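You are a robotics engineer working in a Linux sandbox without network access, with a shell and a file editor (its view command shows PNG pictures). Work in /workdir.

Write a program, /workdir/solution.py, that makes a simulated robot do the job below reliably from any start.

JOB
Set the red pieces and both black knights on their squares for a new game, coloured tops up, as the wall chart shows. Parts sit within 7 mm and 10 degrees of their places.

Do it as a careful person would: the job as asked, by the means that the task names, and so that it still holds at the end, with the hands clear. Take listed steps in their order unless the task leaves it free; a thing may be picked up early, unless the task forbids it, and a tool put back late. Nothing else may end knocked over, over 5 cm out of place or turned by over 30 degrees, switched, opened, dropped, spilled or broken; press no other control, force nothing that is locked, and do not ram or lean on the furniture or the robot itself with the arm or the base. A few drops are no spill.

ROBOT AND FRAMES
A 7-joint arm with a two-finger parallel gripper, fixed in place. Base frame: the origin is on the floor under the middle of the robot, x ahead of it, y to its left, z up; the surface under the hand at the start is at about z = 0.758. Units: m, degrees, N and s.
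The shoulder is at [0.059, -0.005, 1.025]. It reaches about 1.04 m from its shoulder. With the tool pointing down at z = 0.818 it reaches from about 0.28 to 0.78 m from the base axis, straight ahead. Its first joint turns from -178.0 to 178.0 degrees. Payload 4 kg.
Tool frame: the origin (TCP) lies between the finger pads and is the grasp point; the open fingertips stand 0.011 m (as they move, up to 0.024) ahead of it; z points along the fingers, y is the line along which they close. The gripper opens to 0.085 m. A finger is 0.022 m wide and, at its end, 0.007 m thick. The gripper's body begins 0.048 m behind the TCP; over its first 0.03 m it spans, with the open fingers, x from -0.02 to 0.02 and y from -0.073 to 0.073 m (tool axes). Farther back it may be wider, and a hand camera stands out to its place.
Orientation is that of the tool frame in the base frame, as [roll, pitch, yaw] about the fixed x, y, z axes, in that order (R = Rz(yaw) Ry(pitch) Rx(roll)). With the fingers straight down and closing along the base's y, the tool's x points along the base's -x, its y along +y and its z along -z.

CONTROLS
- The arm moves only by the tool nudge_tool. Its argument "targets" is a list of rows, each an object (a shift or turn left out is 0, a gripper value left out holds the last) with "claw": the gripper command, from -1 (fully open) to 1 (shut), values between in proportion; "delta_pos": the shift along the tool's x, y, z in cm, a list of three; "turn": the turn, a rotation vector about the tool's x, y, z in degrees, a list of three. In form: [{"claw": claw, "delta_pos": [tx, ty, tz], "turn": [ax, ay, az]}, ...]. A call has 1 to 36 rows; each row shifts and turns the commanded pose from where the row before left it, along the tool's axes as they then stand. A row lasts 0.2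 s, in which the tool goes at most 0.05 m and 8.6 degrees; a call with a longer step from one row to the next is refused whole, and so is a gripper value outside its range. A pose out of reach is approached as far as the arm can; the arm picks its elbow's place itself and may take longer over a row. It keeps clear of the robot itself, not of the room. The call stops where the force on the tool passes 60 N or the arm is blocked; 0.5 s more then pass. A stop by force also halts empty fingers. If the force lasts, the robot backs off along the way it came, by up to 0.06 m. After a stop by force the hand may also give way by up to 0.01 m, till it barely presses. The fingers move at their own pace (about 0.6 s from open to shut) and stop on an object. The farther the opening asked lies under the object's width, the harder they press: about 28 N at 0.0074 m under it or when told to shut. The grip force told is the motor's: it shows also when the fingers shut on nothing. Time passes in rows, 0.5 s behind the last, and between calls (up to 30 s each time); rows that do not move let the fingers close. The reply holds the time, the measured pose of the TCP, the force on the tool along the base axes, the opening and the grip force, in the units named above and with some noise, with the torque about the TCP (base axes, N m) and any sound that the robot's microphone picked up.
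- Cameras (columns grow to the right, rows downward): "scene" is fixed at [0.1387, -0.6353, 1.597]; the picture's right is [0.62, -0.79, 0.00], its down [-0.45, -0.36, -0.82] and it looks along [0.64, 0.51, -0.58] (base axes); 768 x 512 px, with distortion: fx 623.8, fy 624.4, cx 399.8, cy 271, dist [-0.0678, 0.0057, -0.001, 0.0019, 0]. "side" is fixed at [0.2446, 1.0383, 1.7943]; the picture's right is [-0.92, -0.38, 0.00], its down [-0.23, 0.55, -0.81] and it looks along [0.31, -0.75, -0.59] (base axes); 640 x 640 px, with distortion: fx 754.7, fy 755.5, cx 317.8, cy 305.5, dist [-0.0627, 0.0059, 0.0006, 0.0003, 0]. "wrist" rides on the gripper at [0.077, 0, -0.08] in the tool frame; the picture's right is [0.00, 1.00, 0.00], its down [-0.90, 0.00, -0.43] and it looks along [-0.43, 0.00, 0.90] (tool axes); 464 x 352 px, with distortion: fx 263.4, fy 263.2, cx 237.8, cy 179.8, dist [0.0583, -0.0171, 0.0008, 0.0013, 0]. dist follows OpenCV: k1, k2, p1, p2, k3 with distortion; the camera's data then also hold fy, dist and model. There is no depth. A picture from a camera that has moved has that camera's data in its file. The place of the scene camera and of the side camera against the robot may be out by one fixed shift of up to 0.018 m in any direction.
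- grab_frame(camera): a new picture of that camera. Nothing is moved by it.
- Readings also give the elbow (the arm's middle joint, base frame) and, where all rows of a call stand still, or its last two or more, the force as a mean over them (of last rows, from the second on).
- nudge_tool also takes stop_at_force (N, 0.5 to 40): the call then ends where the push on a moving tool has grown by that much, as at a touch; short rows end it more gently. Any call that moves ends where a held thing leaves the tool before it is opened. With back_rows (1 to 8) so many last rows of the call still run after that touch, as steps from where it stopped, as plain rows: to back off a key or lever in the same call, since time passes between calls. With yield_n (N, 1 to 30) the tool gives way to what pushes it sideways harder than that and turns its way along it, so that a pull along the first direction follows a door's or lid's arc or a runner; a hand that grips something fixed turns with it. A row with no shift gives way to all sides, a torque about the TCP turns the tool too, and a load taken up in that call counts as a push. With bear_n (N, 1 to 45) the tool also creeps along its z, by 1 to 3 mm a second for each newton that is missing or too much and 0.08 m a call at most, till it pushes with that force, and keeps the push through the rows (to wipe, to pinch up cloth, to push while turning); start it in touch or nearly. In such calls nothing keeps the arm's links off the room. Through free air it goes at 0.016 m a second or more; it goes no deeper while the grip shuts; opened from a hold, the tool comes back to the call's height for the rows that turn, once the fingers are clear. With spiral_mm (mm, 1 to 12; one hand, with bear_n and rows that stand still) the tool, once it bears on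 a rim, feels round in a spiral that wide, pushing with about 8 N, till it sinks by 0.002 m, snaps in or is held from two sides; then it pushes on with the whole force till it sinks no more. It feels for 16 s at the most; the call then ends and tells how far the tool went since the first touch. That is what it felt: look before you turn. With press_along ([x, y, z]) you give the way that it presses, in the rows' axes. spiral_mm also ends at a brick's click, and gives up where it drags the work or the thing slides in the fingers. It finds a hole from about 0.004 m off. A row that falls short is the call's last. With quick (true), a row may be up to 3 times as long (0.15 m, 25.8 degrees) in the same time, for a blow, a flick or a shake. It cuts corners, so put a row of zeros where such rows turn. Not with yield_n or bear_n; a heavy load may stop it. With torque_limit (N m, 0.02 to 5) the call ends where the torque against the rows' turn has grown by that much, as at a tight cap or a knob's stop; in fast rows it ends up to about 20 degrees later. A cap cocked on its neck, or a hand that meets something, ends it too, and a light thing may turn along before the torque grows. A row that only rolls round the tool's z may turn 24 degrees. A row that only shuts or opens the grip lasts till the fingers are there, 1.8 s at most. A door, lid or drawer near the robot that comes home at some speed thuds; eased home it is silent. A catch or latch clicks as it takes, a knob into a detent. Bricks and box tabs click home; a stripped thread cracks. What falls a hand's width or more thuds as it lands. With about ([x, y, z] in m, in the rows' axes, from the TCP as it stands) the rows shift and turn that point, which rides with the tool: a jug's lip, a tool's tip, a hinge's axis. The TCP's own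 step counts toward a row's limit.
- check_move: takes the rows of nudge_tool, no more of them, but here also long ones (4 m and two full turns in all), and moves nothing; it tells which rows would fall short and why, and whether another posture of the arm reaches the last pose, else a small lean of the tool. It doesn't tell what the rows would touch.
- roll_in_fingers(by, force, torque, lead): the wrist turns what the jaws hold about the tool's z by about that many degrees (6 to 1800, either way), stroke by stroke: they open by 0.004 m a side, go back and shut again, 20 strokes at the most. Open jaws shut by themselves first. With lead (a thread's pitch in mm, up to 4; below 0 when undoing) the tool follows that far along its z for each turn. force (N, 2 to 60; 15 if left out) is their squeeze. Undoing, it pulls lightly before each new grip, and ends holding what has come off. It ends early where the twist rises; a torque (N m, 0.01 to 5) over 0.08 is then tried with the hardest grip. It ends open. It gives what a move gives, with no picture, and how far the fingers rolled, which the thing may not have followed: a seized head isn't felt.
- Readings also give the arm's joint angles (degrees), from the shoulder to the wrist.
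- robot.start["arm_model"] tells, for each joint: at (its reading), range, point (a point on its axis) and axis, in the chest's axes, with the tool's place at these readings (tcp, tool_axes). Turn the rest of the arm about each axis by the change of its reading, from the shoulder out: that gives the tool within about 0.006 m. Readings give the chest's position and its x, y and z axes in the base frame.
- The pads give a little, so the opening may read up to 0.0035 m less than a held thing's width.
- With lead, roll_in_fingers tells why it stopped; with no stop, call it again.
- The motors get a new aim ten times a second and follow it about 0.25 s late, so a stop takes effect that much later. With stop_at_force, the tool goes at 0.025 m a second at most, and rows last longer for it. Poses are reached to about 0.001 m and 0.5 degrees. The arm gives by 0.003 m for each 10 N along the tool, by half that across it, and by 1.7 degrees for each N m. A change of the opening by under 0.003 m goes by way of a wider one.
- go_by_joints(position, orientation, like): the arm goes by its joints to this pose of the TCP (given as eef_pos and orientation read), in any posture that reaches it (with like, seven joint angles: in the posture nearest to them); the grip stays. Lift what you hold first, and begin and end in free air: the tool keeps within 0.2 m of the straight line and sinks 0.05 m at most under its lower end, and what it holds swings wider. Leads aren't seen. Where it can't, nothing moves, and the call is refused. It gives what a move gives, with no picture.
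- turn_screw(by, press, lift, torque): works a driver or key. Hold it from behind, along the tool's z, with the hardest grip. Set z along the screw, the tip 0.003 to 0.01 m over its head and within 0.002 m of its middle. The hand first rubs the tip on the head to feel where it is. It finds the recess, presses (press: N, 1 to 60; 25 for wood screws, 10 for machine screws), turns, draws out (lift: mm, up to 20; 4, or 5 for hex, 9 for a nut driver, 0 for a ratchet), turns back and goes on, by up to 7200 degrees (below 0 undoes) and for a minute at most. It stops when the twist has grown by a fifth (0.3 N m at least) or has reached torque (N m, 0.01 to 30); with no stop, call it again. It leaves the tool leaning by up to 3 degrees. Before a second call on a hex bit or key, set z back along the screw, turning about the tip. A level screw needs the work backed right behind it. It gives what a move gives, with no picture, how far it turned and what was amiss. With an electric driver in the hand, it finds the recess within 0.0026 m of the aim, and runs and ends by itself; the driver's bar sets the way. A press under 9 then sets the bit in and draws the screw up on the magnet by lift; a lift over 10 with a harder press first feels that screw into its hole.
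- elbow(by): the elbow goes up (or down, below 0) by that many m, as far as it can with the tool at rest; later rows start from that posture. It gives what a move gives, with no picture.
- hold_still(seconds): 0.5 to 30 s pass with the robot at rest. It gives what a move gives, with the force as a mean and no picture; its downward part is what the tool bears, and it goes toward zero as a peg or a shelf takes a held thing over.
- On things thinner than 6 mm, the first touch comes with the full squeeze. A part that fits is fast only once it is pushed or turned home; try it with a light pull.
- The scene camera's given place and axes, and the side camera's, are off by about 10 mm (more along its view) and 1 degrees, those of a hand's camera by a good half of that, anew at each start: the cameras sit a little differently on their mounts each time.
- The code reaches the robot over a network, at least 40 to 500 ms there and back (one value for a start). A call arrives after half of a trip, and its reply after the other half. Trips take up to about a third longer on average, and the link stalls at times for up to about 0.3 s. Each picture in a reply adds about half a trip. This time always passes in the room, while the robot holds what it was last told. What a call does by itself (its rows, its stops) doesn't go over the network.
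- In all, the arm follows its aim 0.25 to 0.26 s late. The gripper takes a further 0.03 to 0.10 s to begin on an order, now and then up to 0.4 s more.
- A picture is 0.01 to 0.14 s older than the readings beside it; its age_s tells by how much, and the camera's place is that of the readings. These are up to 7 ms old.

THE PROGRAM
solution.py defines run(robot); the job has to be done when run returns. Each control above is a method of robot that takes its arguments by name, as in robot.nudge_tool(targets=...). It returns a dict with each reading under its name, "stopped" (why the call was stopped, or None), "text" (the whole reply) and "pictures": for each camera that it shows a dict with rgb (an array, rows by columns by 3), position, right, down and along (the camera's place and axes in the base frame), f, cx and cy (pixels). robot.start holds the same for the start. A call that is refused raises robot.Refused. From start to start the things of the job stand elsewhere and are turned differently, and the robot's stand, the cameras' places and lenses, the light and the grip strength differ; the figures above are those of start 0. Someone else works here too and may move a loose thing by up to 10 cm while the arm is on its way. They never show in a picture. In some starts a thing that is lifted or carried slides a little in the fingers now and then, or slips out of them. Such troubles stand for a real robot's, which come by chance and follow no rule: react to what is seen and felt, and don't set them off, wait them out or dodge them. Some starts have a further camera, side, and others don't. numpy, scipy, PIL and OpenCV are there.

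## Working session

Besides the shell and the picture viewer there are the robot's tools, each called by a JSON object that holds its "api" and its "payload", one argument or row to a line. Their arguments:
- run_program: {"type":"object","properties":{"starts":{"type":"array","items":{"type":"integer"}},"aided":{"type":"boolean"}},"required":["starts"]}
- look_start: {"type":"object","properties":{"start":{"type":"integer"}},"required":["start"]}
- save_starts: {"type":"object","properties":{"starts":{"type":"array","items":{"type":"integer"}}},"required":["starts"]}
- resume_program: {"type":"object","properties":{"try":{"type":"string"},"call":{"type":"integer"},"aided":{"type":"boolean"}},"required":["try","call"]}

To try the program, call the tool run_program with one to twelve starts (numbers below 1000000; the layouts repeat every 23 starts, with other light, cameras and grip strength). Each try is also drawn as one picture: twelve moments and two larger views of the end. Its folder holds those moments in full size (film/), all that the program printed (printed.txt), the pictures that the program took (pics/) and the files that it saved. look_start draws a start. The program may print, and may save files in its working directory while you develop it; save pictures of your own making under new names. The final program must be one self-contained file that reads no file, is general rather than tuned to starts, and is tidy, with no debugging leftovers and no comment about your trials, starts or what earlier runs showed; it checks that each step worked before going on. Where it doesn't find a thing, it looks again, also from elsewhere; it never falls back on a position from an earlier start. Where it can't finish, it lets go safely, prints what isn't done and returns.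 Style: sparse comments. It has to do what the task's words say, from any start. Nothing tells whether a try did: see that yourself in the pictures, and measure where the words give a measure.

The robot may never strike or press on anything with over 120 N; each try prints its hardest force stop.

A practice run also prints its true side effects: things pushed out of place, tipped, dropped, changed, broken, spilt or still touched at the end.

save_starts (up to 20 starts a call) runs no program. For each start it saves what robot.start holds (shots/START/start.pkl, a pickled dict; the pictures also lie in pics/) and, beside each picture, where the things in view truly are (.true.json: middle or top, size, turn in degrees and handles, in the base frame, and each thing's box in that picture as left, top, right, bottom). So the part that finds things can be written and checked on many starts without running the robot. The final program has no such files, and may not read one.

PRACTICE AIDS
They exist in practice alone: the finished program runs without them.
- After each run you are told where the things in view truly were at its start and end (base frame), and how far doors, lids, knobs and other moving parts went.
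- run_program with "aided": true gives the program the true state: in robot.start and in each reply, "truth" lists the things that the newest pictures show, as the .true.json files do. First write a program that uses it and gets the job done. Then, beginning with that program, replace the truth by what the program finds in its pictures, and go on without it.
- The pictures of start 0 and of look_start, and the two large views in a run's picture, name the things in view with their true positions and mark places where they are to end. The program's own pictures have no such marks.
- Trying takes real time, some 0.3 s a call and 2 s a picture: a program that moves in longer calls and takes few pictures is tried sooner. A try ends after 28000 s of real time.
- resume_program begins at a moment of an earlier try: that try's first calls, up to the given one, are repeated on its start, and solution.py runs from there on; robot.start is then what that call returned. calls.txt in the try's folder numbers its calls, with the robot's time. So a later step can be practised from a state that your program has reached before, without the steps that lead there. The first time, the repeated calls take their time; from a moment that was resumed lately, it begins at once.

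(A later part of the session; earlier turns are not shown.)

View /workdir/v/a.png

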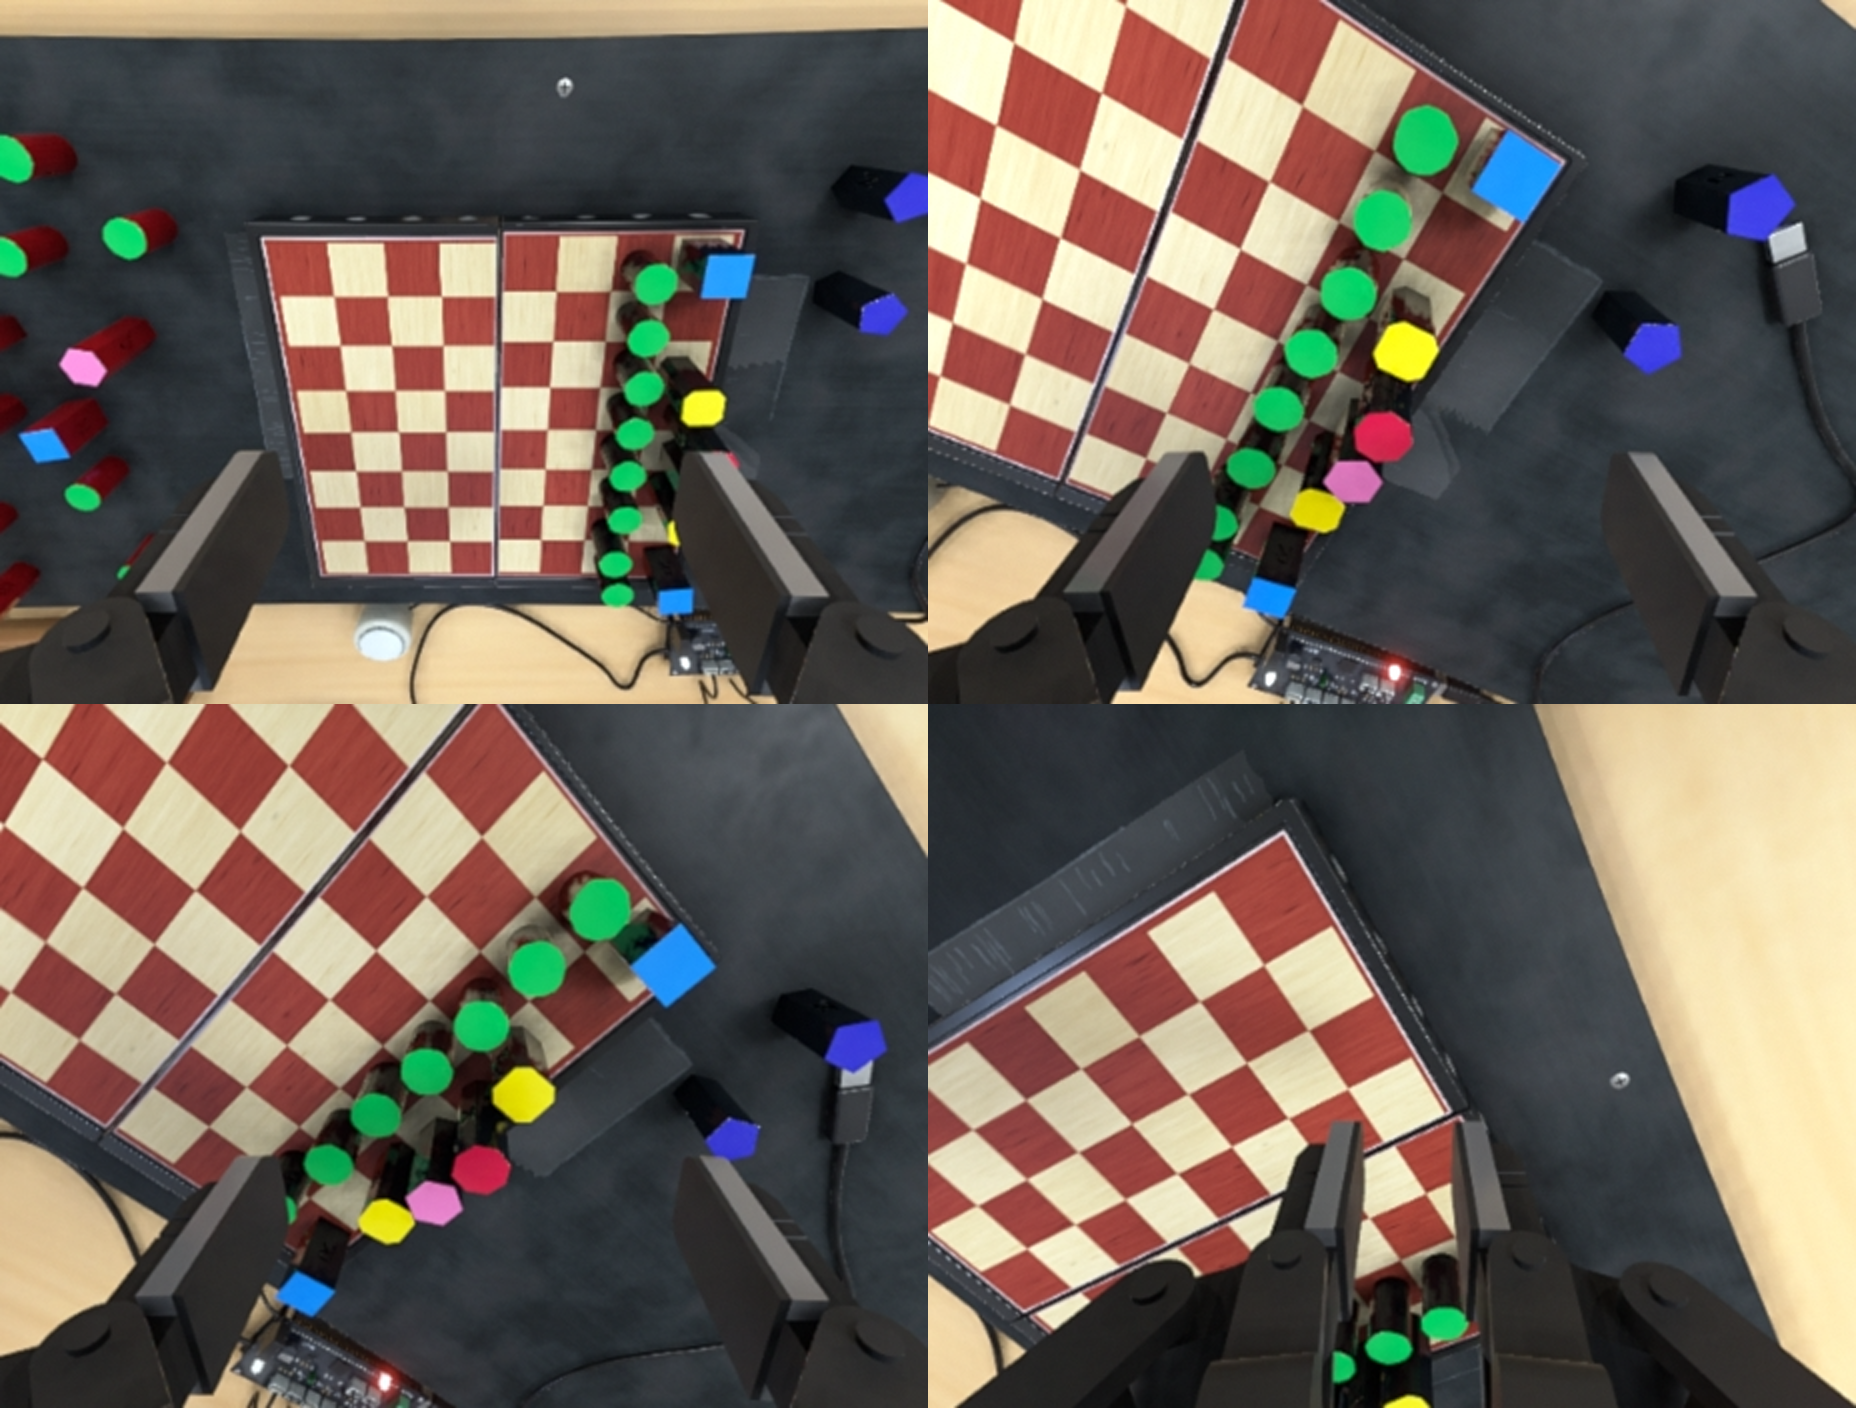

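View /workdir/v/b.png

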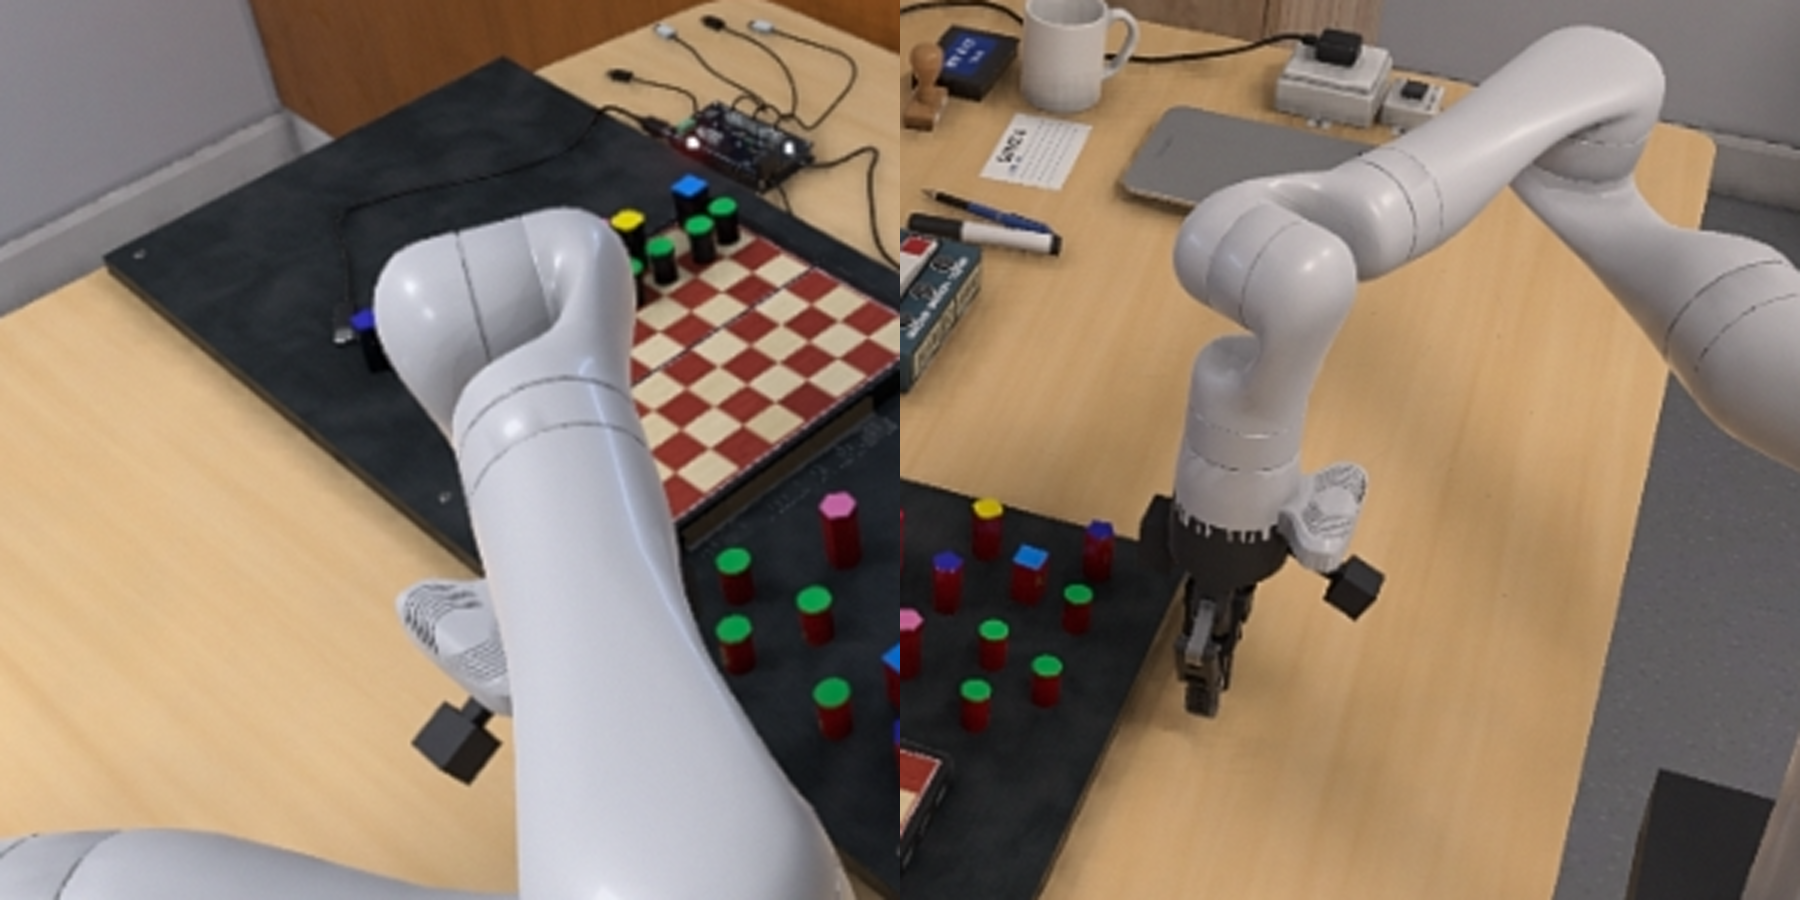

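```bash
cd /workdir; cat > solution.py <<'E'
import numpy as np,pickle,time
from scipy.spatial.transform import Rotation as Rot
def tool(yaw,tilt):
    return Rot.from_euler('z',yaw,degrees=True).as_matrix()@Rot.from_euler('y',-tilt,degrees=True).as_matrix()@np.diag([1.,-1,-1])
def run(robot):
    log=[]
    st={'r':robot.start}
    def pose():
        r=st['r'];return np.array(r['eef_pos']),Rot.from_euler('xyz',r['orientation'],degrees=True).as_matrix()
    def rec(name,r):
        st['r']=r;print(name,r['time_s'],r['eef_pos'],r['orientation'],r['ft_force'],r.get('mean force'),r['width'],r['joint angles'],r['stopped'],[k for k in r if 'reach' in k])
    def move(p,R,claw=None,step=0.04,tail=2,**kw):
        p0,R0=pose();p=np.array(p);rv=Rot.from_matrix(R0.T@R).as_rotvec(degrees=True)
        n=int(max(np.linalg.norm(p-p0)/step,np.linalg.norm(rv)/8))+1
        rows=[]
        for i in range(n):
            Ri=R0@Rot.from_rotvec(rv*i/n,degrees=True).as_matrix()
            row={'delta_pos':(Ri.T@(p-p0)/n*100).tolist(),'turn':(rv/n).tolist()}
            if claw is not None: row['claw']=claw
            rows.append(row)
        if not kw: rows+=[{}]*tail
        r=robot.nudge_tool(targets=rows,**kw)
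        rec('move %s'%p,r)
        p1,R1=pose();print('   err',((p1-p)*1000).round(1),Rot.from_matrix(R.T@R1).as_rotvec(degrees=True).round(2))
    def look(c='wrist'):
        r=robot.grab_frame(camera=c);log.append((st['r'],r))
    def eul(R): return Rot.from_matrix(R).as_euler('xyz',degrees=True).tolist()
    rec('j',robot.go_by_joints(position=[0.5,0.1,1.0],orientation=eul(tool(0,10)),like=[10,25,0,80,0,65,0]))
    print(st['r']['text'])
    move([0.66,0.19,0.95],tool(0,20));look()
    move([0.66,-0.06,0.95],tool(0,20));look()
    move([0.66,0.38,0.95],tool(0,20));look()
    move([0.62,0.19,0.87],tool(0,20));look()
    move([0.68,0.15,0.87],tool(80,10));look()
    move([0.72,0.17,0.87],tool(0,5));look()
    move([0.68,0.21,0.87],tool(-80,10));look()
    move([0.62,0.14,0.90],tool(-30,35));look()
    move([0.78,0.29,0.87],tool(0,20));look()
    move([0.62,0.29,0.87],tool(0,20));look()
    move([0.60,-0.07,0.87],tool(0,20));look()
    move([0.75,-0.07,0.87],tool(0,20));look()
    move([0.56,0.15,0.87],tool(0,0),claw=0.5);look()
    for i in range(3): rec('still',robot.nudge_tool(targets=[{}]))
    for i in range(3): move([0.56,0.15,0.87],tool(0,0),tail=0)
    for d in [[1,0,0],[1,0,0],[-1,0,0],[-1,0,0],[0,1,0],[0,1,0],[0,-1,0],[0,-1,0],[0.3,0,0],[0.3,0,0],[0.3,0,0],[0,0,1],[0,0,-1]]:
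        rec('step %s'%d,robot.nudge_tool(targets=[{'delta_pos':[v/10 for v in d]}]))
    for tilt in [0,20,-20,40]:
        move([0.56,0.15,0.80],tool(0,tilt))
        move([0.56,0.15,0.77],tool(0,tilt),stop_at_force=2,step=0.001)
        print(st['r']['text'])
        rec('still',robot.nudge_tool(targets=[{},{},{}]))
        move([0.56,0.15,0.82],tool(0,tilt))
    move([0.56,0.15,0.87],tool(0,0))
    move([0.66,0.15,0.82],tool(0,0))
    move([0.66,0.15,0.79],tool(0,0),stop_at_force=2,step=0.001)
    rec('still',robot.nudge_tool(targets=[{},{},{}]))
    move([0.66,0.15,0.87],tool(0,0))
    pickle.dump(log,open('log.pkl','wb'))
E
```

```text
(no output)
```

{"api": "run_program", "payload": {
  "starts": [0],
  "aided": true
}}

```text
start 0: the program ran to its end; ended at 103 s after 67 calls; force stops 0; side effects: none; picture: runs/004_start0/film.png
truly, at the start (base frame, m): chess pawn middle [0.775, -0.13, 0.773], turned -83.0 degrees; chess pawn middle [0.584, 0.022, 0.773], turned -74.0 degrees; chess pawn middle [0.797, 0.014, 0.773], turned 114.0 degrees; chess pawn middle [0.55, -0.018, 0.773], turned 120.0 degrees; chess pawn middle [0.553, -0.094, 0.773], turned 131.0 degrees; chess pawn middle [0.739, -0.047, 0.773], turned -30.0 degrees; chess pawn middle [0.804, -0.035, 0.773], turned 175.0 degrees; chess pawn middle [0.593, -0.037, 0.773], turned -58.0 degrees; chess rook middle [0.698, -0.051, 0.775], turned -170.0 degrees; chess knight middle [0.643, -0.077, 0.778], turned -22.0 degrees; chess bishop middle [0.637, -0.143, 0.778], turned 134.0 degrees; chess queen middle [0.644, -0.006, 0.781], turned -160.0 degrees; chess king middle [0.694, -0.096, 0.783], turned -36.0 degrees; chess bishop middle [0.829, -0.135, 0.778],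 turned -123.0 degrees; chess knight middle [0.558, -0.153, 0.778], turned -135.0 degrees; chess rook middle [0.594, -0.111, 0.775], turned -93.0 degrees
truly, at the end (base frame, m): chess pawn middle [0.775, -0.13, 0.773], turned -83.0 degrees; chess pawn middle [0.584, 0.022, 0.773], turned -74.0 degrees; chess pawn middle [0.797, 0.014, 0.773], turned 114.0 degrees; chess pawn middle [0.55, -0.018, 0.773], turned 120.0 degrees; chess pawn middle [0.553, -0.094, 0.773], turned 131.0 degrees; chess pawn middle [0.739, -0.047, 0.773], turned -30.0 degrees; chess pawn middle [0.804, -0.035, 0.773], turned 175.0 degrees; chess pawn middle [0.593, -0.037, 0.773], turned -58.0 degrees; chess rook middle [0.698, -0.051, 0.775], turned -170.0 degrees; chess knight middle [0.643, -0.077, 0.778], turned -22.0 degrees; chess bishop middle [0.637, -0.143, 0.778], turned 134.0 degrees; chess queen middle [0.644, -0.006, 0.781], turned -160.0 degrees; chess king middle [0.694, -0.096, 0.783], turned -36.0 degrees; chess bishop middle [0.829, -0.135, 0.778], turned -123.0 degrees; chess knight middle [0.558, -0.153, 0.778], turned -135.0 degrees; chess rook middle [0.594, -0.111, 0.775], turned -93.0 degrees
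49] 0.0216 [56.5, 47.5, 43.1, 128.7, 21.9, -25.3, -56.8] None []
   err [1.3 0.  0.1] [ 0.09 -0.1  -0.23]
move [0.56 0.15 0.77] 89.2 [0.561, 0.1502, 0.7962] [179.8, -39.9, 0.3] [-0.9, -0.3, 0.2] None 0.0216 [56.4, 48.2, 42.9, 128.7, 21.5, -25.8, -56.7] stopped in row 6: the force on the tool changed by as much as was asked; the commanded pose now lies on the row's line, as far along as the tool got []
   err [ 1.   0.2 26.2] [-0.01 -0.1  -0.23]
time_s: 89.2
eef_pos: [0.561, 0.1502, 0.7962]
orientation: [179.8, -39.9, 0.3]
ft_force: [-0.9, -0.3, 0.2]
wrist_torque: [0.01, 0.01, 0.0]
width: 0.0216
finger_force: 0.0
joint angles: [56.4, 48.2, 42.9, 128.7, 21.5, -25.8, -56.7]
elbow: [0.2434, 0.2571, 1.3028]
joints allow a turn about the tool's z of: [260.0, -320.0]
chest position: [0.0001, -0.0, 1.0248]
chest axes: [[1.0, 0.0, 0.0], [0.0, 1.0, 0.0], [0.0, 0.0, 1.0]]
stopped in row 6: the force on the tool changed by as much as was asked; the commanded pose now lies on the row's line, as far along as the tool got
still 90.5 [0.5613, 0.1503, 0.7964] [179.8, -39.9, 0.3] [-0.2, -0.4, 0.4] [-0.04, 0.25, 0.07] 0.0216 [56.4, 48.1, 42.9, 128.7, 21.5, -25.8, -56.7] None []
move [0.56 0.15 0.82] 91.6 [0.5591, 0.1494, 0.8202] [179.9, -40.0, -0.1] [0.6, 0.7, 0.1] [-0.22, -0.05, 0.37] 0.0216 [57.1, 43.7, 43.4, 128.9, 22.5, -21.9, -56.0] None []
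   err [-0.9 -0.6  0.2] [-0.16 -0.    0.08]
move [0.56 0.15 0.87] 94.2 [0.5602, 0.1504, 0.8699] [180.0, -0.2, -0.2] [0.4, -0.8, -0.2] [-0.09, -0.06, 0.37] 0.0216 [10.7, 38.9, -9.8, 85.5, 7.5, 56.1, -22.7] None []
   err [ 0.2  0.4 -0.1] [-0.   0.2  0.2]
move [0.66 0.15 0.82] 95.8 [0.6608, 0.1508, 0.8208] [180.0, 0.1, 0.2] [0.2, -0.2, 0.9] [0.95, -0.07, -0.06] 0.0216 [10.2, 54.4, -8.5, 62.8, 7.8, 63.5, -18.5] None []
   err [0.8 0.8 0.8] [-0.  -0.1 -0.2]
move [0.66 0.15 0.79] 100.3 [0.6594, 0.1505, 0.8019] [180.0, 0.1, 0.2] [-0.2, -0.7, 0.7] None 0.0216 [10.2, 55.5, -8.3, 64.1, 7.9, 61.0, -18.6] stopped in row 20: the force on the tool changed by as much as was asked; the commanded pose now lies on the row's line, as far along as the tool got []
   err [-0.6  0.5 11.9] [-0.  -0.1 -0.2]
still 101.5 [0.6594, 0.1506, 0.8019] [180.0, 0.1, 0.2] [0.6, 0.3, 0.3] [-0.3, -0.2, 0.28] 0.0216 [10.2, 55.5, -8.3, 64.1, 7.9, 61.0, -18.6] None []
move [0.66 0.15 0.87] 102.8 [0.6612, 0.1503, 0.871] [-180.0, 0.1, -0.3] [-0.9, -0.2, -0.5] [-0.04, 0.25, 0.49] 0.0216 [10.3, 51.3, -8.4, 59.5, 7.0, 69.8, -18.3] None []
   err [1.2 0.3 1. ] [ 0.  -0.1  0.3]
```

```bash
cd /workdir; grep -E '^(j |move|   err|still|step)' runs/004_start0/printed.txt | cut -c1-175 | head -85; python3 -c "
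import cv2,numpy as np,pickle
L=pickle.load(open('runs/004_start0/log.pkl','rb'))
ims=[r['pictures']['wrist']['rgb'][:,:,::-1] for _,r in L][:12]
cv2.imwrite('v/a.png',np.vstack([np.hstack(ims[k:k+4]) for k in range(0,12,4)]))
print(set(t['name'] for _,r in L for t in r['truth']))
print([t for t in L[2][1]['truth']])
"
```

```text
j 8.9 [0.4999, 0.1001, 1.0002] [179.9, -10.1, 0.1] [-0.8, 0.2, -0.5] None 0.0853 [12.5, 15.3, -2.5, 98.3, 4.0, 56.7, -16.6] None []
move [0.66 0.19 0.95] 10.9 [0.6619, 0.1905, 0.9481] [-179.9, -19.8, 0.0] [0.2, -0.1, 0.8] [0.57, 0.28, -0.33] 0.0853 [20.8, 35.6, 0.0, 78.4, 9.2, 47.8, -25.8] None []
   err [ 1.9  0.5 -1.9] [ 0.1 -0.2  0. ]
move [ 0.66 -0.06  0.95] 13.4 [0.6557, -0.0615, 0.9532] [-179.9, -19.8, 0.0] [-0.1, -0.5, 0.2] [0.29, -0.56, 0.08] 0.0853 [-11.3, 30.9, -6.2, 86.2, 1.2, 43.3, 5.8] None []
   err [-4.3 -1.5  3.2] [ 0.1 -0.2  0. ]
move [0.66 0.38 0.95] 17.0 [0.6615, 0.3799, 0.9475] [179.8, -20.1, -0.1] [-0.6, 1.1, 1.2] [-0.38, 0.24, 0.38] 0.0853 [39.0, 48.8, 3.9, 52.9, 10.3, 62.6, -40.5] None []
   err [ 1.5 -0.1 -2.5] [-0.23  0.1   0.09]
move [0.62 0.19 0.87] 19.3 [0.6225, 0.1924, 0.8716] [-179.9, -20.3, -0.1] [0.0, -0.1, -0.5] [0.17, -0.41, -0.35] 0.0853 [24.5, 36.6, 2.8, 92.9, 11.1, 32.1, -31.1] None []
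   err [2.5 2.4 1.6] [0.07 0.3  0.09]
move [0.68 0.15 0.87] 22.8 [0.6789, 0.1482, 0.8681] [180.0, -10.1, 80.1] [0.4, -0.2, 0.4] [-0.22, -0.21, 0.03] 0.0853 [-4.9, 54.9, -32.6, 60.6, 18.5, 65.9, 58.8] None []
   err [-1.1 -1.8 -1.9] [ 0.02  0.1  -0.1 ]
move [0.72 0.17 0.87] 26.1 [0.7199, 0.1714, 0.8697] [179.8, -5.2, 0.2] [-1.0, 0.2, 0.7] [0.21, 0.08, -0.28] 0.0853 [12.4, 56.9, -7.7, 47.9, 8.6, 70.7, -18.7] None []
   err [-0.1  1.4 -0.3] [-0.18  0.2  -0.2 ]
move [0.68 0.21 0.87] 29.4 [0.6795, 0.21, 0.87] [179.8, -9.8, -80.0] [-0.3, -0.2, -0.4] [0.01, -0.05, 0.08] 0.0853 [26.9, 58.5, 11.5, 44.6, -0.2, 79.4, -100.6] None []
   err [-0.5  0.   0. ] [-0.2 -0.2 -0. ]
move [0.62 0.14 0.9 ] 31.9 [0.62, 0.14, 0.9003] [179.9, -35.0, -30.0] [-0.5, -0.5, -0.1] [-0.17, -0.24, -0.05] 0.0853 [43.1, 35.5, 21.0, 99.5, 34.0, 31.8, -84.8] None []
   err [0.  0.  0.3] [-0.1 -0.  -0. ]
move [0.78 0.29 0.87] 34.2 [0.7809, 0.2877, 0.8701] [179.8, -19.9, 0.1] [-1.0, -0.5, 0.2] [0.34, 0.29, 0.13] 0.0853 [22.4, 62.5, -9.1, 38.9, 18.9, 61.8, -31.7] None []
   err [ 0.9 -2.3  0.1] [-0.17 -0.1  -0.09]
move [0.62 0.29 0.87] 36.4 [0.6196, 0.2898, 0.871] [180.0, -20.1, 0.0] [0.0, -0.2, -0.7] [-0.63, -0.06, 0.21] 0.0853 [28.8, 41.9, -6.4, 82.7, 23.4, 40.7, -48.8] None []
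   err [-0.4 -0.2  1. ] [-0.   0.1  0. ]
move [ 0.6  -0.07  0.87] 39.5 [0.599, -0.0683, 0.8691] [180.0, -20.1, 0.0] [0.5, 0.5, -0.2] [-0.01, -0.32, 0.17] 0.0853 [-23.1, 33.2, -20.5, 103.8, 19.7, 25.8, -8.6] None []
   err [-1.   1.7 -0.9] [-0.   0.1  0. ]
move [ 0.75 -0.07  0.87] 41.4 [0.7501, -0.0701, 0.8684] [179.9, -20.0, 0.0] [0.1, 0.2, -0.1] [0.71, -0.33, -0.12] 0.0853 [-17.2, 49.8, -21.0, 70.0, 20.4, 43.4, -6.4] None []
   err [ 0.1 -0.1 -1.6] [-0.1  0.   0. ]
move [0.56 0.15 0.87] 44.0 [0.559, 0.1499, 0.8723] [-179.7, 0.2, 0.1] [0.1, 0.7, -0.5] [-0.36, -0.15, 0.07] 0.0216 [4.7, 40.0, -19.8, 84.9, 14.5, 57.7, -28.0] None []
   err [-1.  -0.1  2.3] [ 0.3 -0.2 -0.1]
still 45.0 [0.5591, 0.1498, 0.8722] [-179.7, 0.2, 0.1] [0.0, -0.4, 0.5] [0.07, -0.34, 0.07] 0.0216 [4.7, 40.1, -19.8, 84.9, 14.5, 57.7, -27.9] None []
still 45.7 [0.5591, 0.1498, 0.8722] [-179.7, 0.2, 0.1] [0.4, -0.6, 0.2] [-0.07, -0.21, -0.26] 0.0216 [4.7, 40.1, -19.8, 84.9, 14.5, 57.7, -27.9] None []
still 46.5 [0.5591, 0.1498, 0.8722] [-179.7, 0.2, 0.1] [-0.2, 0.4, -0.2] [-0.25, 0.46, -0.04] 0.0216 [4.7, 40.1, -19.8, 84.9, 14.5, 57.7, -27.9] None []
move [0.56 0.15 0.87] 47.3 [0.5606, 0.1502, 0.8701] [179.9, -0.1, 0.1] [0.1, -0.6, -0.4] None 0.0216 [5.2, 40.2, -19.5, 84.9, 15.0, 57.4, -28.3] None []
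   err [0.6 0.2 0.1] [-0.1  0.1 -0.1]
move [0.56 0.15 0.87] 48.1 [0.5597, 0.151, 0.87] [179.9, -0.1, -0.4] [-0.7, -0.4, 0.9] None 0.0216 [5.3, 40.1, -19.3, 85.0, 14.8, 57.3, -28.9] None []
   err [-0.3  1.   0. ] [-0.1  0.1  0.4]
move [0.56 0.15 0.87] 48.9 [0.5601, 0.1492, 0.8693] [-179.7, 0.2, 0.1] [-1.4, 0.0, -0.2] None 0.0216 [4.7, 40.3, -19.7, 84.9, 14.6, 57.4, -27.8] None []
   err [ 0.1 -0.8 -0.7] [ 0.3 -0.2 -0.1]
step [1, 0, 0] 49.6 [0.5613, 0.1497, 0.8704] [-179.7, 0.2, 0.1] [-0.2, -0.1, 0.0] None 0.0216 [4.8, 40.4, -19.7, 84.6, 14.6, 57.7, -27.8] None []
step [1, 0, 0] 50.4 [0.5621, 0.1488, 0.8691] [-179.7, 0.2, 0.1] [0.2, 0.3, 0.0] None 0.0216 [4.7, 40.5, -19.7, 84.5, 14.6, 57.6, -27.7] None []
step [-1, 0, 0] 51.2 [0.5612, 0.1497, 0.8692] [-179.7, 0.2, 0.1] [0.2, -0.8, -0.4] None 0.0216 [4.8, 40.5, -19.6, 84.6, 14.6, 57.5, -27.8] None []
step [-1, 0, 0] 52.0 [0.5602, 0.1498, 0.8692] [-179.7, 0.2, 0.1] [0.6, 0.9, 0.5] None 0.0216 [4.8, 40.3, -19.7, 84.9, 14.6, 57.4, -27.9] None []
step [0, 1, 0] 52.8 [0.5606, 0.1489, 0.8694] [-179.7, 0.2, 0.1] [-0.1, -0.1, 0.4] None 0.0216 [4.7, 40.4, -19.7, 84.8, 14.6, 57.5, -27.8] None []
step [0, 1, 0] 53.5 [0.5605, 0.1475, 0.8693] [-179.7, 0.2, 0.1] [-0.5, 0.3, 0.8] None 0.0216 [4.5, 40.3, -19.7, 84.9, 14.5, 57.4, -27.6] None []
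step [0, -1, 0] 54.3 [0.56, 0.1486, 0.8693] [-179.7, 0.2, 0.1] [1.2, 0.2, -0.8] None 0.0216 [4.7, 40.3, -19.6, 85.0, 14.5, 57.4, -27.8] None []
step [0, -1, 0] 55.1 [0.5607, 0.1491, 0.8697] [-179.7, 0.2, 0.1] [1.1, -0.8, 0.4] None 0.0216 [4.7, 40.4, -19.6, 84.8, 14.5, 57.5, -27.8] None []
step [0.3, 0, 0] 55.9 [0.5607, 0.149, 0.8696] [-179.7, 0.2, 0.1] [-0.2, -0.8, 0.4] None 0.0216 [4.7, 40.4, -19.6, 84.8, 14.5, 57.5, -27.8] None []
step [0.3, 0, 0] 56.6 [0.5615, 0.1498, 0.8696] [-179.7, 0.2, 0.1] [1.1, 0.5, -0.1] None 0.0216 [4.8, 40.5, -19.6, 84.6, 14.5, 57.6, -27.8] None []
step [0.3, 0, 0] 57.4 [0.5615, 0.1497, 0.8696] [-179.7, 0.2, 0.1] [0.5, -0.8, -0.4] None 0.0216 [4.8, 40.5, -19.6, 84.6, 14.5, 57.6, -27.8] None []
step [0, 0, 1] 58.2 [0.5615, 0.1498, 0.8696] [-179.7, 0.2, 0.1] [-0.5, 0.4, 0.9] None 0.0216 [4.8, 40.5, -19.6, 84.6, 14.5, 57.6, -27.8] None []
step [0, 0, -1] 59.0 [0.5632, 0.1495, 0.8697] [-179.7, 0.2, 0.1] [0.3, 0.2, -0.5] None 0.0216 [4.8, 40.6, -19.6, 84.3, 14.6, 57.8, -27.7] None []
move [0.56 0.15 0.8 ] 60.4 [0.5581, 0.1502, 0.7989] [179.9, -0.2, 0.2] [0.0, -0.5, 0.4] [0.33, 0.31, -0.77] 0.0216 [5.8, 46.0, -18.4, 89.3, 18.3, 47.5, -31.2] None []
   err [-1.9  0.2 -1.1] [-0.1  0.2 -0.2]
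move [0.56 0.15 0.77] 64.9 [0.5609, 0.1503, 0.7823] [179.6, 0.1, -0.3] [-1.4, 0.2, 0.0] None 0.0216 [6.4, 47.9, -17.6, 88.8, 18.5, 46.4, -31.8] stopped in row 20: the force on
   err [ 0.9  0.3 12.3] [-0.4 -0.1  0.3]
still 66.1 [0.5609, 0.1503, 0.7823] [179.6, 0.1, -0.3] [1.3, 0.3, 0.2] [-0.25, -0.11, 0.22] 0.0216 [6.4, 47.9, -17.6, 88.8, 18.5, 46.4, -31.8] None []
move [0.56 0.15 0.82] 67.2 [0.56, 0.1514, 0.821] [-179.7, 0.0, 0.2] [-1.6, 0.2, -0.1] [-0.43, -0.32, 1.04] 0.0216 [5.2, 44.2, -19.1, 87.8, 16.9, 50.7, -29.9] None []
   err [0.  1.4 1. ] [ 0.3 -0.  -0.2]
move [0.56 0.15 0.8 ] 68.9 [0.5586, 0.1485, 0.7995] [180.0, -19.9, -0.1] [-0.4, -0.6, -0.2] [0.32, 0.18, -0.17] 0.0216 [19.2, 37.6, -1.9, 110.9, 32.9, 15.1, -51.3] None []
   err [-1.4 -1.5 -0.5] [-0.03 -0.1   0.09]
move [0.56 0.15 0.77] 72.9 [0.559, 0.149, 0.7844] [180.0, -19.9, -0.1] [-0.9, 0.3, 0.9] None 0.0216 [20.7, 39.5, 0.1, 111.2, 33.3, 12.6, -52.2] stopped in row 17: the force on
   err [-1.  -1.  14.4] [-0.03 -0.1   0.09]
still 74.1 [0.5592, 0.149, 0.7844] [180.0, -19.9, -0.1] [0.7, 0.8, 0.0] [-0.14, -0.05, 0.17] 0.0216 [20.7, 39.5, 0.1, 111.2, 33.3, 12.6, -52.3] None []
move [0.56 0.15 0.82] 75.3 [0.5595, 0.1506, 0.8192] [180.0, -20.0, -0.1] [-0.5, -0.2, 0.1] [0.03, 0.0, 0.68] 0.0216 [17.8, 35.4, -4.2, 109.9, 31.3, 18.6, -49.4] None []
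   err [-0.5  0.6 -0.8] [-0.03  0.    0.09]
move [0.56 0.15 0.8 ] 77.4 [0.5607, 0.1505, 0.8009] [179.8, 20.0, 0.0] [-0.7, 0.2, -0.1] [-0.12, -0.26, 0.29] 0.0216 [4.5, 59.6, -21.7, 62.5, 12.6, 79.8, -23.4] None []
   err [0.7 0.5 0.9] [-0.2 -0.  -0. ]
move [0.56 0.15 0.77] 81.9 [0.5602, 0.1496, 0.7844] [179.8, 20.0, 0.0] [0.6, 0.2, 0.8] None 0.0216 [4.5, 60.8, -21.4, 63.3, 12.8, 77.8, -23.4] stopped in row 20: the force on 
   err [ 0.2 -0.4 14.4] [-0.2 -0.  -0. ]
still 83.1 [0.5602, 0.1496, 0.7844] [179.8, 20.0, 0.0] [-1.0, 0.0, -0.1] [-0.12, 0.09, 0.21] 0.0216 [4.5, 60.8, -21.4, 63.3, 12.8, 77.8, -23.4] None []
move [0.56 0.15 0.82] 84.3 [0.5591, 0.15, 0.8203] [-179.4, 19.9, 0.2] [-0.6, 0.0, 0.2] [-0.28, -0.17, 0.85] 0.0216 [4.0, 57.7, -21.9, 62.8, 11.7, 81.0, -22.9] None []
   err [-0.9  0.   0.3] [ 0.53  0.1  -0.19]
move [0.56 0.15 0.8 ] 87.3 [0.5613, 0.15, 0.8001] [179.9, -39.9, 0.3] [-0.9, 1.0, 0.2] [0.34, -0.12, 0.49] 0.0216 [56.5, 47.5, 43.1, 128.7, 21.9, -25.3, -56.8] None []
   err [1.3 0.  0.1] [ 0.09 -0.1  -0.23]
move [0.56 0.15 0.77] 89.2 [0.561, 0.1502, 0.7962] [179.8, -39.9, 0.3] [-0.9, -0.3, 0.2] None 0.0216 [56.4, 48.2, 42.9, 128.7, 21.5, -25.8, -56.7] stopped in row 6: the force 
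   err [ 1.   0.2 26.2] [-0.01 -0.1  -0.23]
still 90.5 [0.5613, 0.1503, 0.7964] [179.8, -39.9, 0.3] [-0.2, -0.4, 0.4] [-0.04, 0.25, 0.07] 0.0216 [56.4, 48.1, 42.9, 128.7, 21.5, -25.8, -56.7] None []
move [0.56 0.15 0.82] 91.6 [0.5591, 0.1494, 0.8202] [179.9, -40.0, -0.1] [0.6, 0.7, 0.1] [-0.22, -0.05, 0.37] 0.0216 [57.1, 43.7, 43.4, 128.9, 22.5, -21.9, -56.0] None []
   err [-0.9 -0.6  0.2] [-0.16 -0.    0.08]
move [0.56 0.15 0.87] 94.2 [0.5602, 0.1504, 0.8699] [180.0, -0.2, -0.2] [0.4, -0.8, -0.2] [-0.09, -0.06, 0.37] 0.0216 [10.7, 38.9, -9.8, 85.5, 7.5, 56.1, -22.7] None []
   err [ 0.2  0.4 -0.1] [-0.   0.2  0.2]
move [0.66 0.15 0.82] 95.8 [0.6608, 0.1508, 0.8208] [180.0, 0.1, 0.2] [0.2, -0.2, 0.9] [0.95, -0.07, -0.06] 0.0216 [10.2, 54.4, -8.5, 62.8, 7.8, 63.5, -18.5] None []
   err [0.8 0.8 0.8] [-0.  -0.1 -0.2]
move [0.66 0.15 0.79] 100.3 [0.6594, 0.1505, 0.8019] [180.0, 0.1, 0.2] [-0.2, -0.7, 0.7] None 0.0216 [10.2, 55.5, -8.3, 64.1, 7.9, 61.0, -18.6] stopped in row 20: the force on
   err [-0.6  0.5 11.9] [-0.  -0.1 -0.2]
still 101.5 [0.6594, 0.1506, 0.8019] [180.0, 0.1, 0.2] [0.6, 0.3, 0.3] [-0.3, -0.2, 0.28] 0.0216 [10.2, 55.5, -8.3, 64.1, 7.9, 61.0, -18.6] None []
move [0.66 0.15 0.87] 102.8 [0.6612, 0.1503, 0.871] [-180.0, 0.1, -0.3] [-0.9, -0.2, -0.5] [-0.04, 0.25, 0.49] 0.0216 [10.3, 51.3, -8.4, 59.5, 7.0, 69.8, -18.3] None []
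{'chess king', 'chess knight', 'chess queen', 'chess pawn', 'chess bishop', 'chess rook'}
[{'name': 'chess pawn', 'centre': [0.775, -0.13, 0.773], 'size': [0.018, 0.018, 0.03], 'yaw': -83.0, 'tilt': 0, 'foot_top_z': [0.758, 0.787]}, {'name': 'chess pawn', 'centre': [0.584, 0.022, 0.773], 'size': [0.018, 0.018, 0.03], 'yaw': -74.0, 'tilt': 0, 'foot_top_z': [0.758, 0.787]}, {'name': 'chess pawn', 'centre': [0.797, 0.014, 0.773], 'size': [0.018, 0.018, 0.03], 'yaw': 114.0, 'tilt': 0, 'foot_top_z': [0.758, 0.787]}, {'name': 'chess pawn', 'centre': [0.55, -0.018, 0.773], 'size': [0.018, 0.018, 0.03], 'yaw': 120.0, 'tilt': 0, 'foot_top_z': [0.758, 0.787]}, {'name': 'chess pawn', 'centre': [0.553, -0.094, 0.773], 'size': [0.018, 0.018, 0.03], 'yaw': 131.0, 'tilt': 0, 'foot_top_z': [0.758, 0.787]}, {'name': 'chess pawn', 'centre': [0.739, -0.047, 0.773], 'size': [0.018, 0.018, 0.03], 'yaw': -30.0, 'tilt': 0, 'foot_top_z': [0.758, 0.787]}, {'name': 'chess pawn', 'centre': [0.804, -0.035, 0.773], 'size': [0.018, 0.018, 0.03], 'yaw': 175.0, 'tilt': 0, 'foot_top_z': [0.758, 0.787]}, {'name': 'chess pawn', 'centre': [0.593, -0.037, 0.773], 'size': [0.018, 0.018, 0.03], 'yaw': -58.0, 'tilt': 0, 'foot_top_z': [0.758, 0.787]}, {'name': 'chess rook', 'centre': [0.698, -0.051, 0.775], 'size': [0.019, 0.019, 0.035], 'yaw': -170.0, 'tilt': 0, 'foot_top_z': [0.758, 0.793]}, {'name': 'chess knight', 'centre': [0.643, -0.077, 0.778], 'size': [0.021, 0.02, 0.04], 'yaw': -22.0, 'tilt': 0, 'foot_top_z': [0.758, 0.798]}, {'name': 'chess bishop', 'centre': [0.637, -0.143, 0.778], 'size': [0.018, 0.018, 0.04], 'yaw': 134.0, 'tilt': 0, 'foot_top_z': [0.758, 0.798]}, {'name': 'chess queen', 'centre': [0.644, -0.006, 0.781], 'size': [0.021, 0.018, 0.046], 'yaw': -160.0, 'tilt': 0, 'foot_top_z': [0.758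, 0.804]}, {'name': 'chess king', 'centre': [0.694, -0.096, 0.783], 'size': [0.019, 0.019, 0.051], 'yaw': -36.0, 'tilt': 0, 'foot_top_z': [0.758, 0.809]}, {'name': 'chess bishop', 'centre': [0.829, -0.135, 0.778], 'size': [0.018, 0.018, 0.04], 'yaw': -123.0, 'tilt': 0, 'foot_top_z': [0.758, 0.798]}, {'name': 'chess knight', 'centre': [0.558, -0.153, 0.778], 'size': [0.021, 0.02, 0.04], 'yaw': -135.0, 'tilt': 0, 'foot_top_z': [0.758, 0.798]}, {'name': 'chess rook', 'centre': [0.594, -0.111, 0.775], 'size': [0.019, 0.019, 0.035], 'yaw': -93.0, 'tilt': 0, 'foot_top_z': [0.758, 0.793]}]
```

View /workdir/v/a.png

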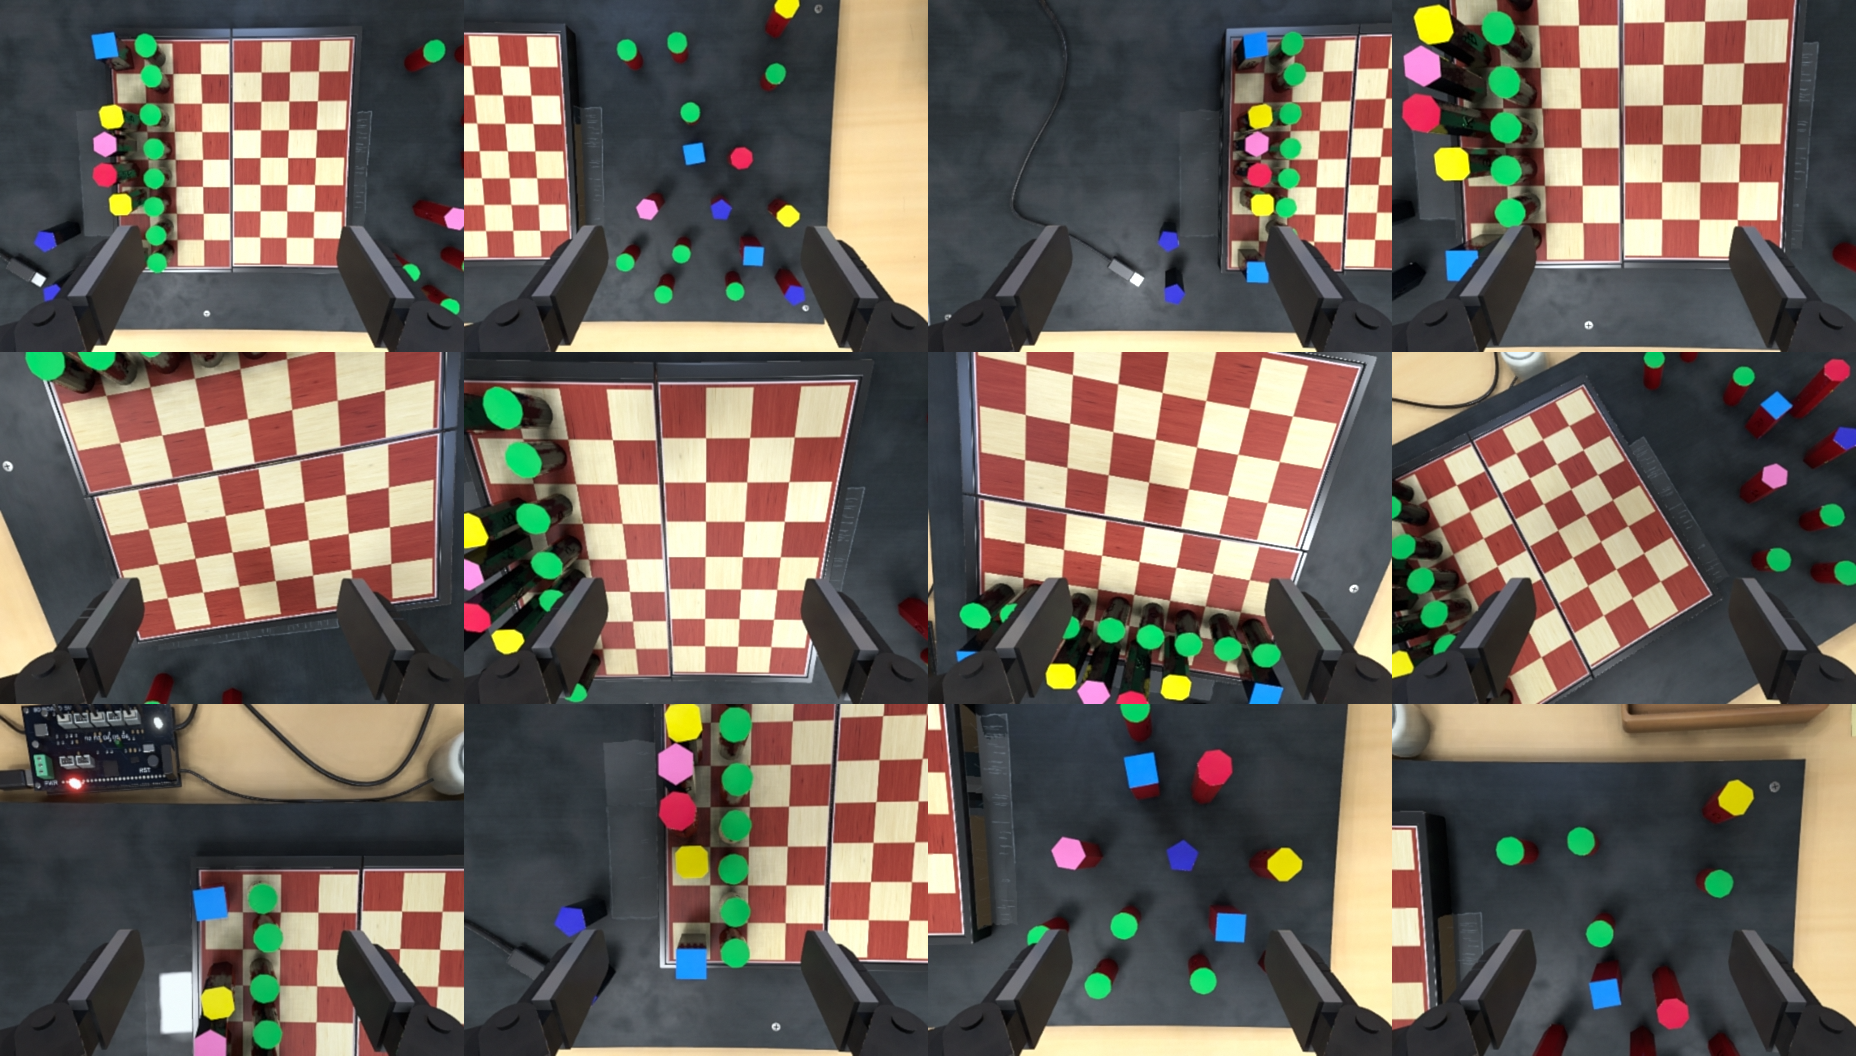

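```bash
cd /workdir; cat > cal1.py <<'E'
import cv2,numpy as np,pickle,sys
from scipy.spatial.transform import Rotation as Rot
from scipy.optimize import least_squares
np.set_printoptions(precision=4,suppress=True,linewidth=160)
L=pickle.load(open(sys.argv[1],'rb'))
def cam(pic,d=np.zeros(6)):
    R=np.array([pic['right'],pic['down'],pic['along']]).T
    R=Rot.from_matrix(R).as_matrix()
    return np.array(pic['position'])+R@d[:3],R@Rot.from_rotvec(d[3:6]).as_matrix()
def proj(pic,P,d=np.zeros(6),k=np.zeros(5)):
    c,R=cam(pic,d);Q=(P-c)@R;x=Q[...,0]/Q[...,2];y=Q[...,1]/Q[...,2];r=x*x+y*y
    k1,k2,p1,p2,_=pic['dist'];s=1+(k1+k[3])*r+(k2+k[4])*r*r
    return np.stack([(pic['f']+k[0])*(x*s+2*p1*x*y+p2*(r+2*x*x))+pic['cx']+k[1],(pic['fy']+k[0])*(y*s+p1*(r+2*y*y)+2*p2*x*y)+pic['cy']+k[2]],-1)
pics=[r['pictures']['wrist'] for _,r in L]
for (m,_),p in list(zip(L,pics))[:3]:
    Rt=Rot.from_euler('xyz',m['orientation'],degrees=True).as_matrix();c,R=cam(p)
    print(Rt.T@(c-m['eef_pos']),(Rt.T@R).T.ravel())
X,Y=np.meshgrid(np.arange(0.85,0.55,-0.0005),np.arange(0.35,0.0,-0.0005),indexing='ij')
uv=proj(pics[0],np.stack([X,Y,X*0+0.778],-1)).astype(np.float32)
cv2.imwrite('v/a.png',cv2.remap(pics[0]['rgb'][:,:,::-1],uv[...,0],uv[...,1],cv2.INTER_CUBIC))
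E
python3 cal1.py runs/004_start0/log.pkl
```

```text
[ 0.0766  0.0007 -0.0792] [-0.0027  1.      0.0009 -0.9025 -0.002  -0.4308 -0.4308 -0.0019  0.9025]
[ 0.0763  0.001  -0.0794] [-0.0024  1.      0.0013 -0.9026 -0.0016 -0.4304 -0.4304 -0.0022  0.9026]
[ 0.0766  0.0004 -0.0794] [-0.0023  1.      0.0014 -0.9025 -0.0015 -0.4308 -0.4308 -0.0023  0.9025]
```

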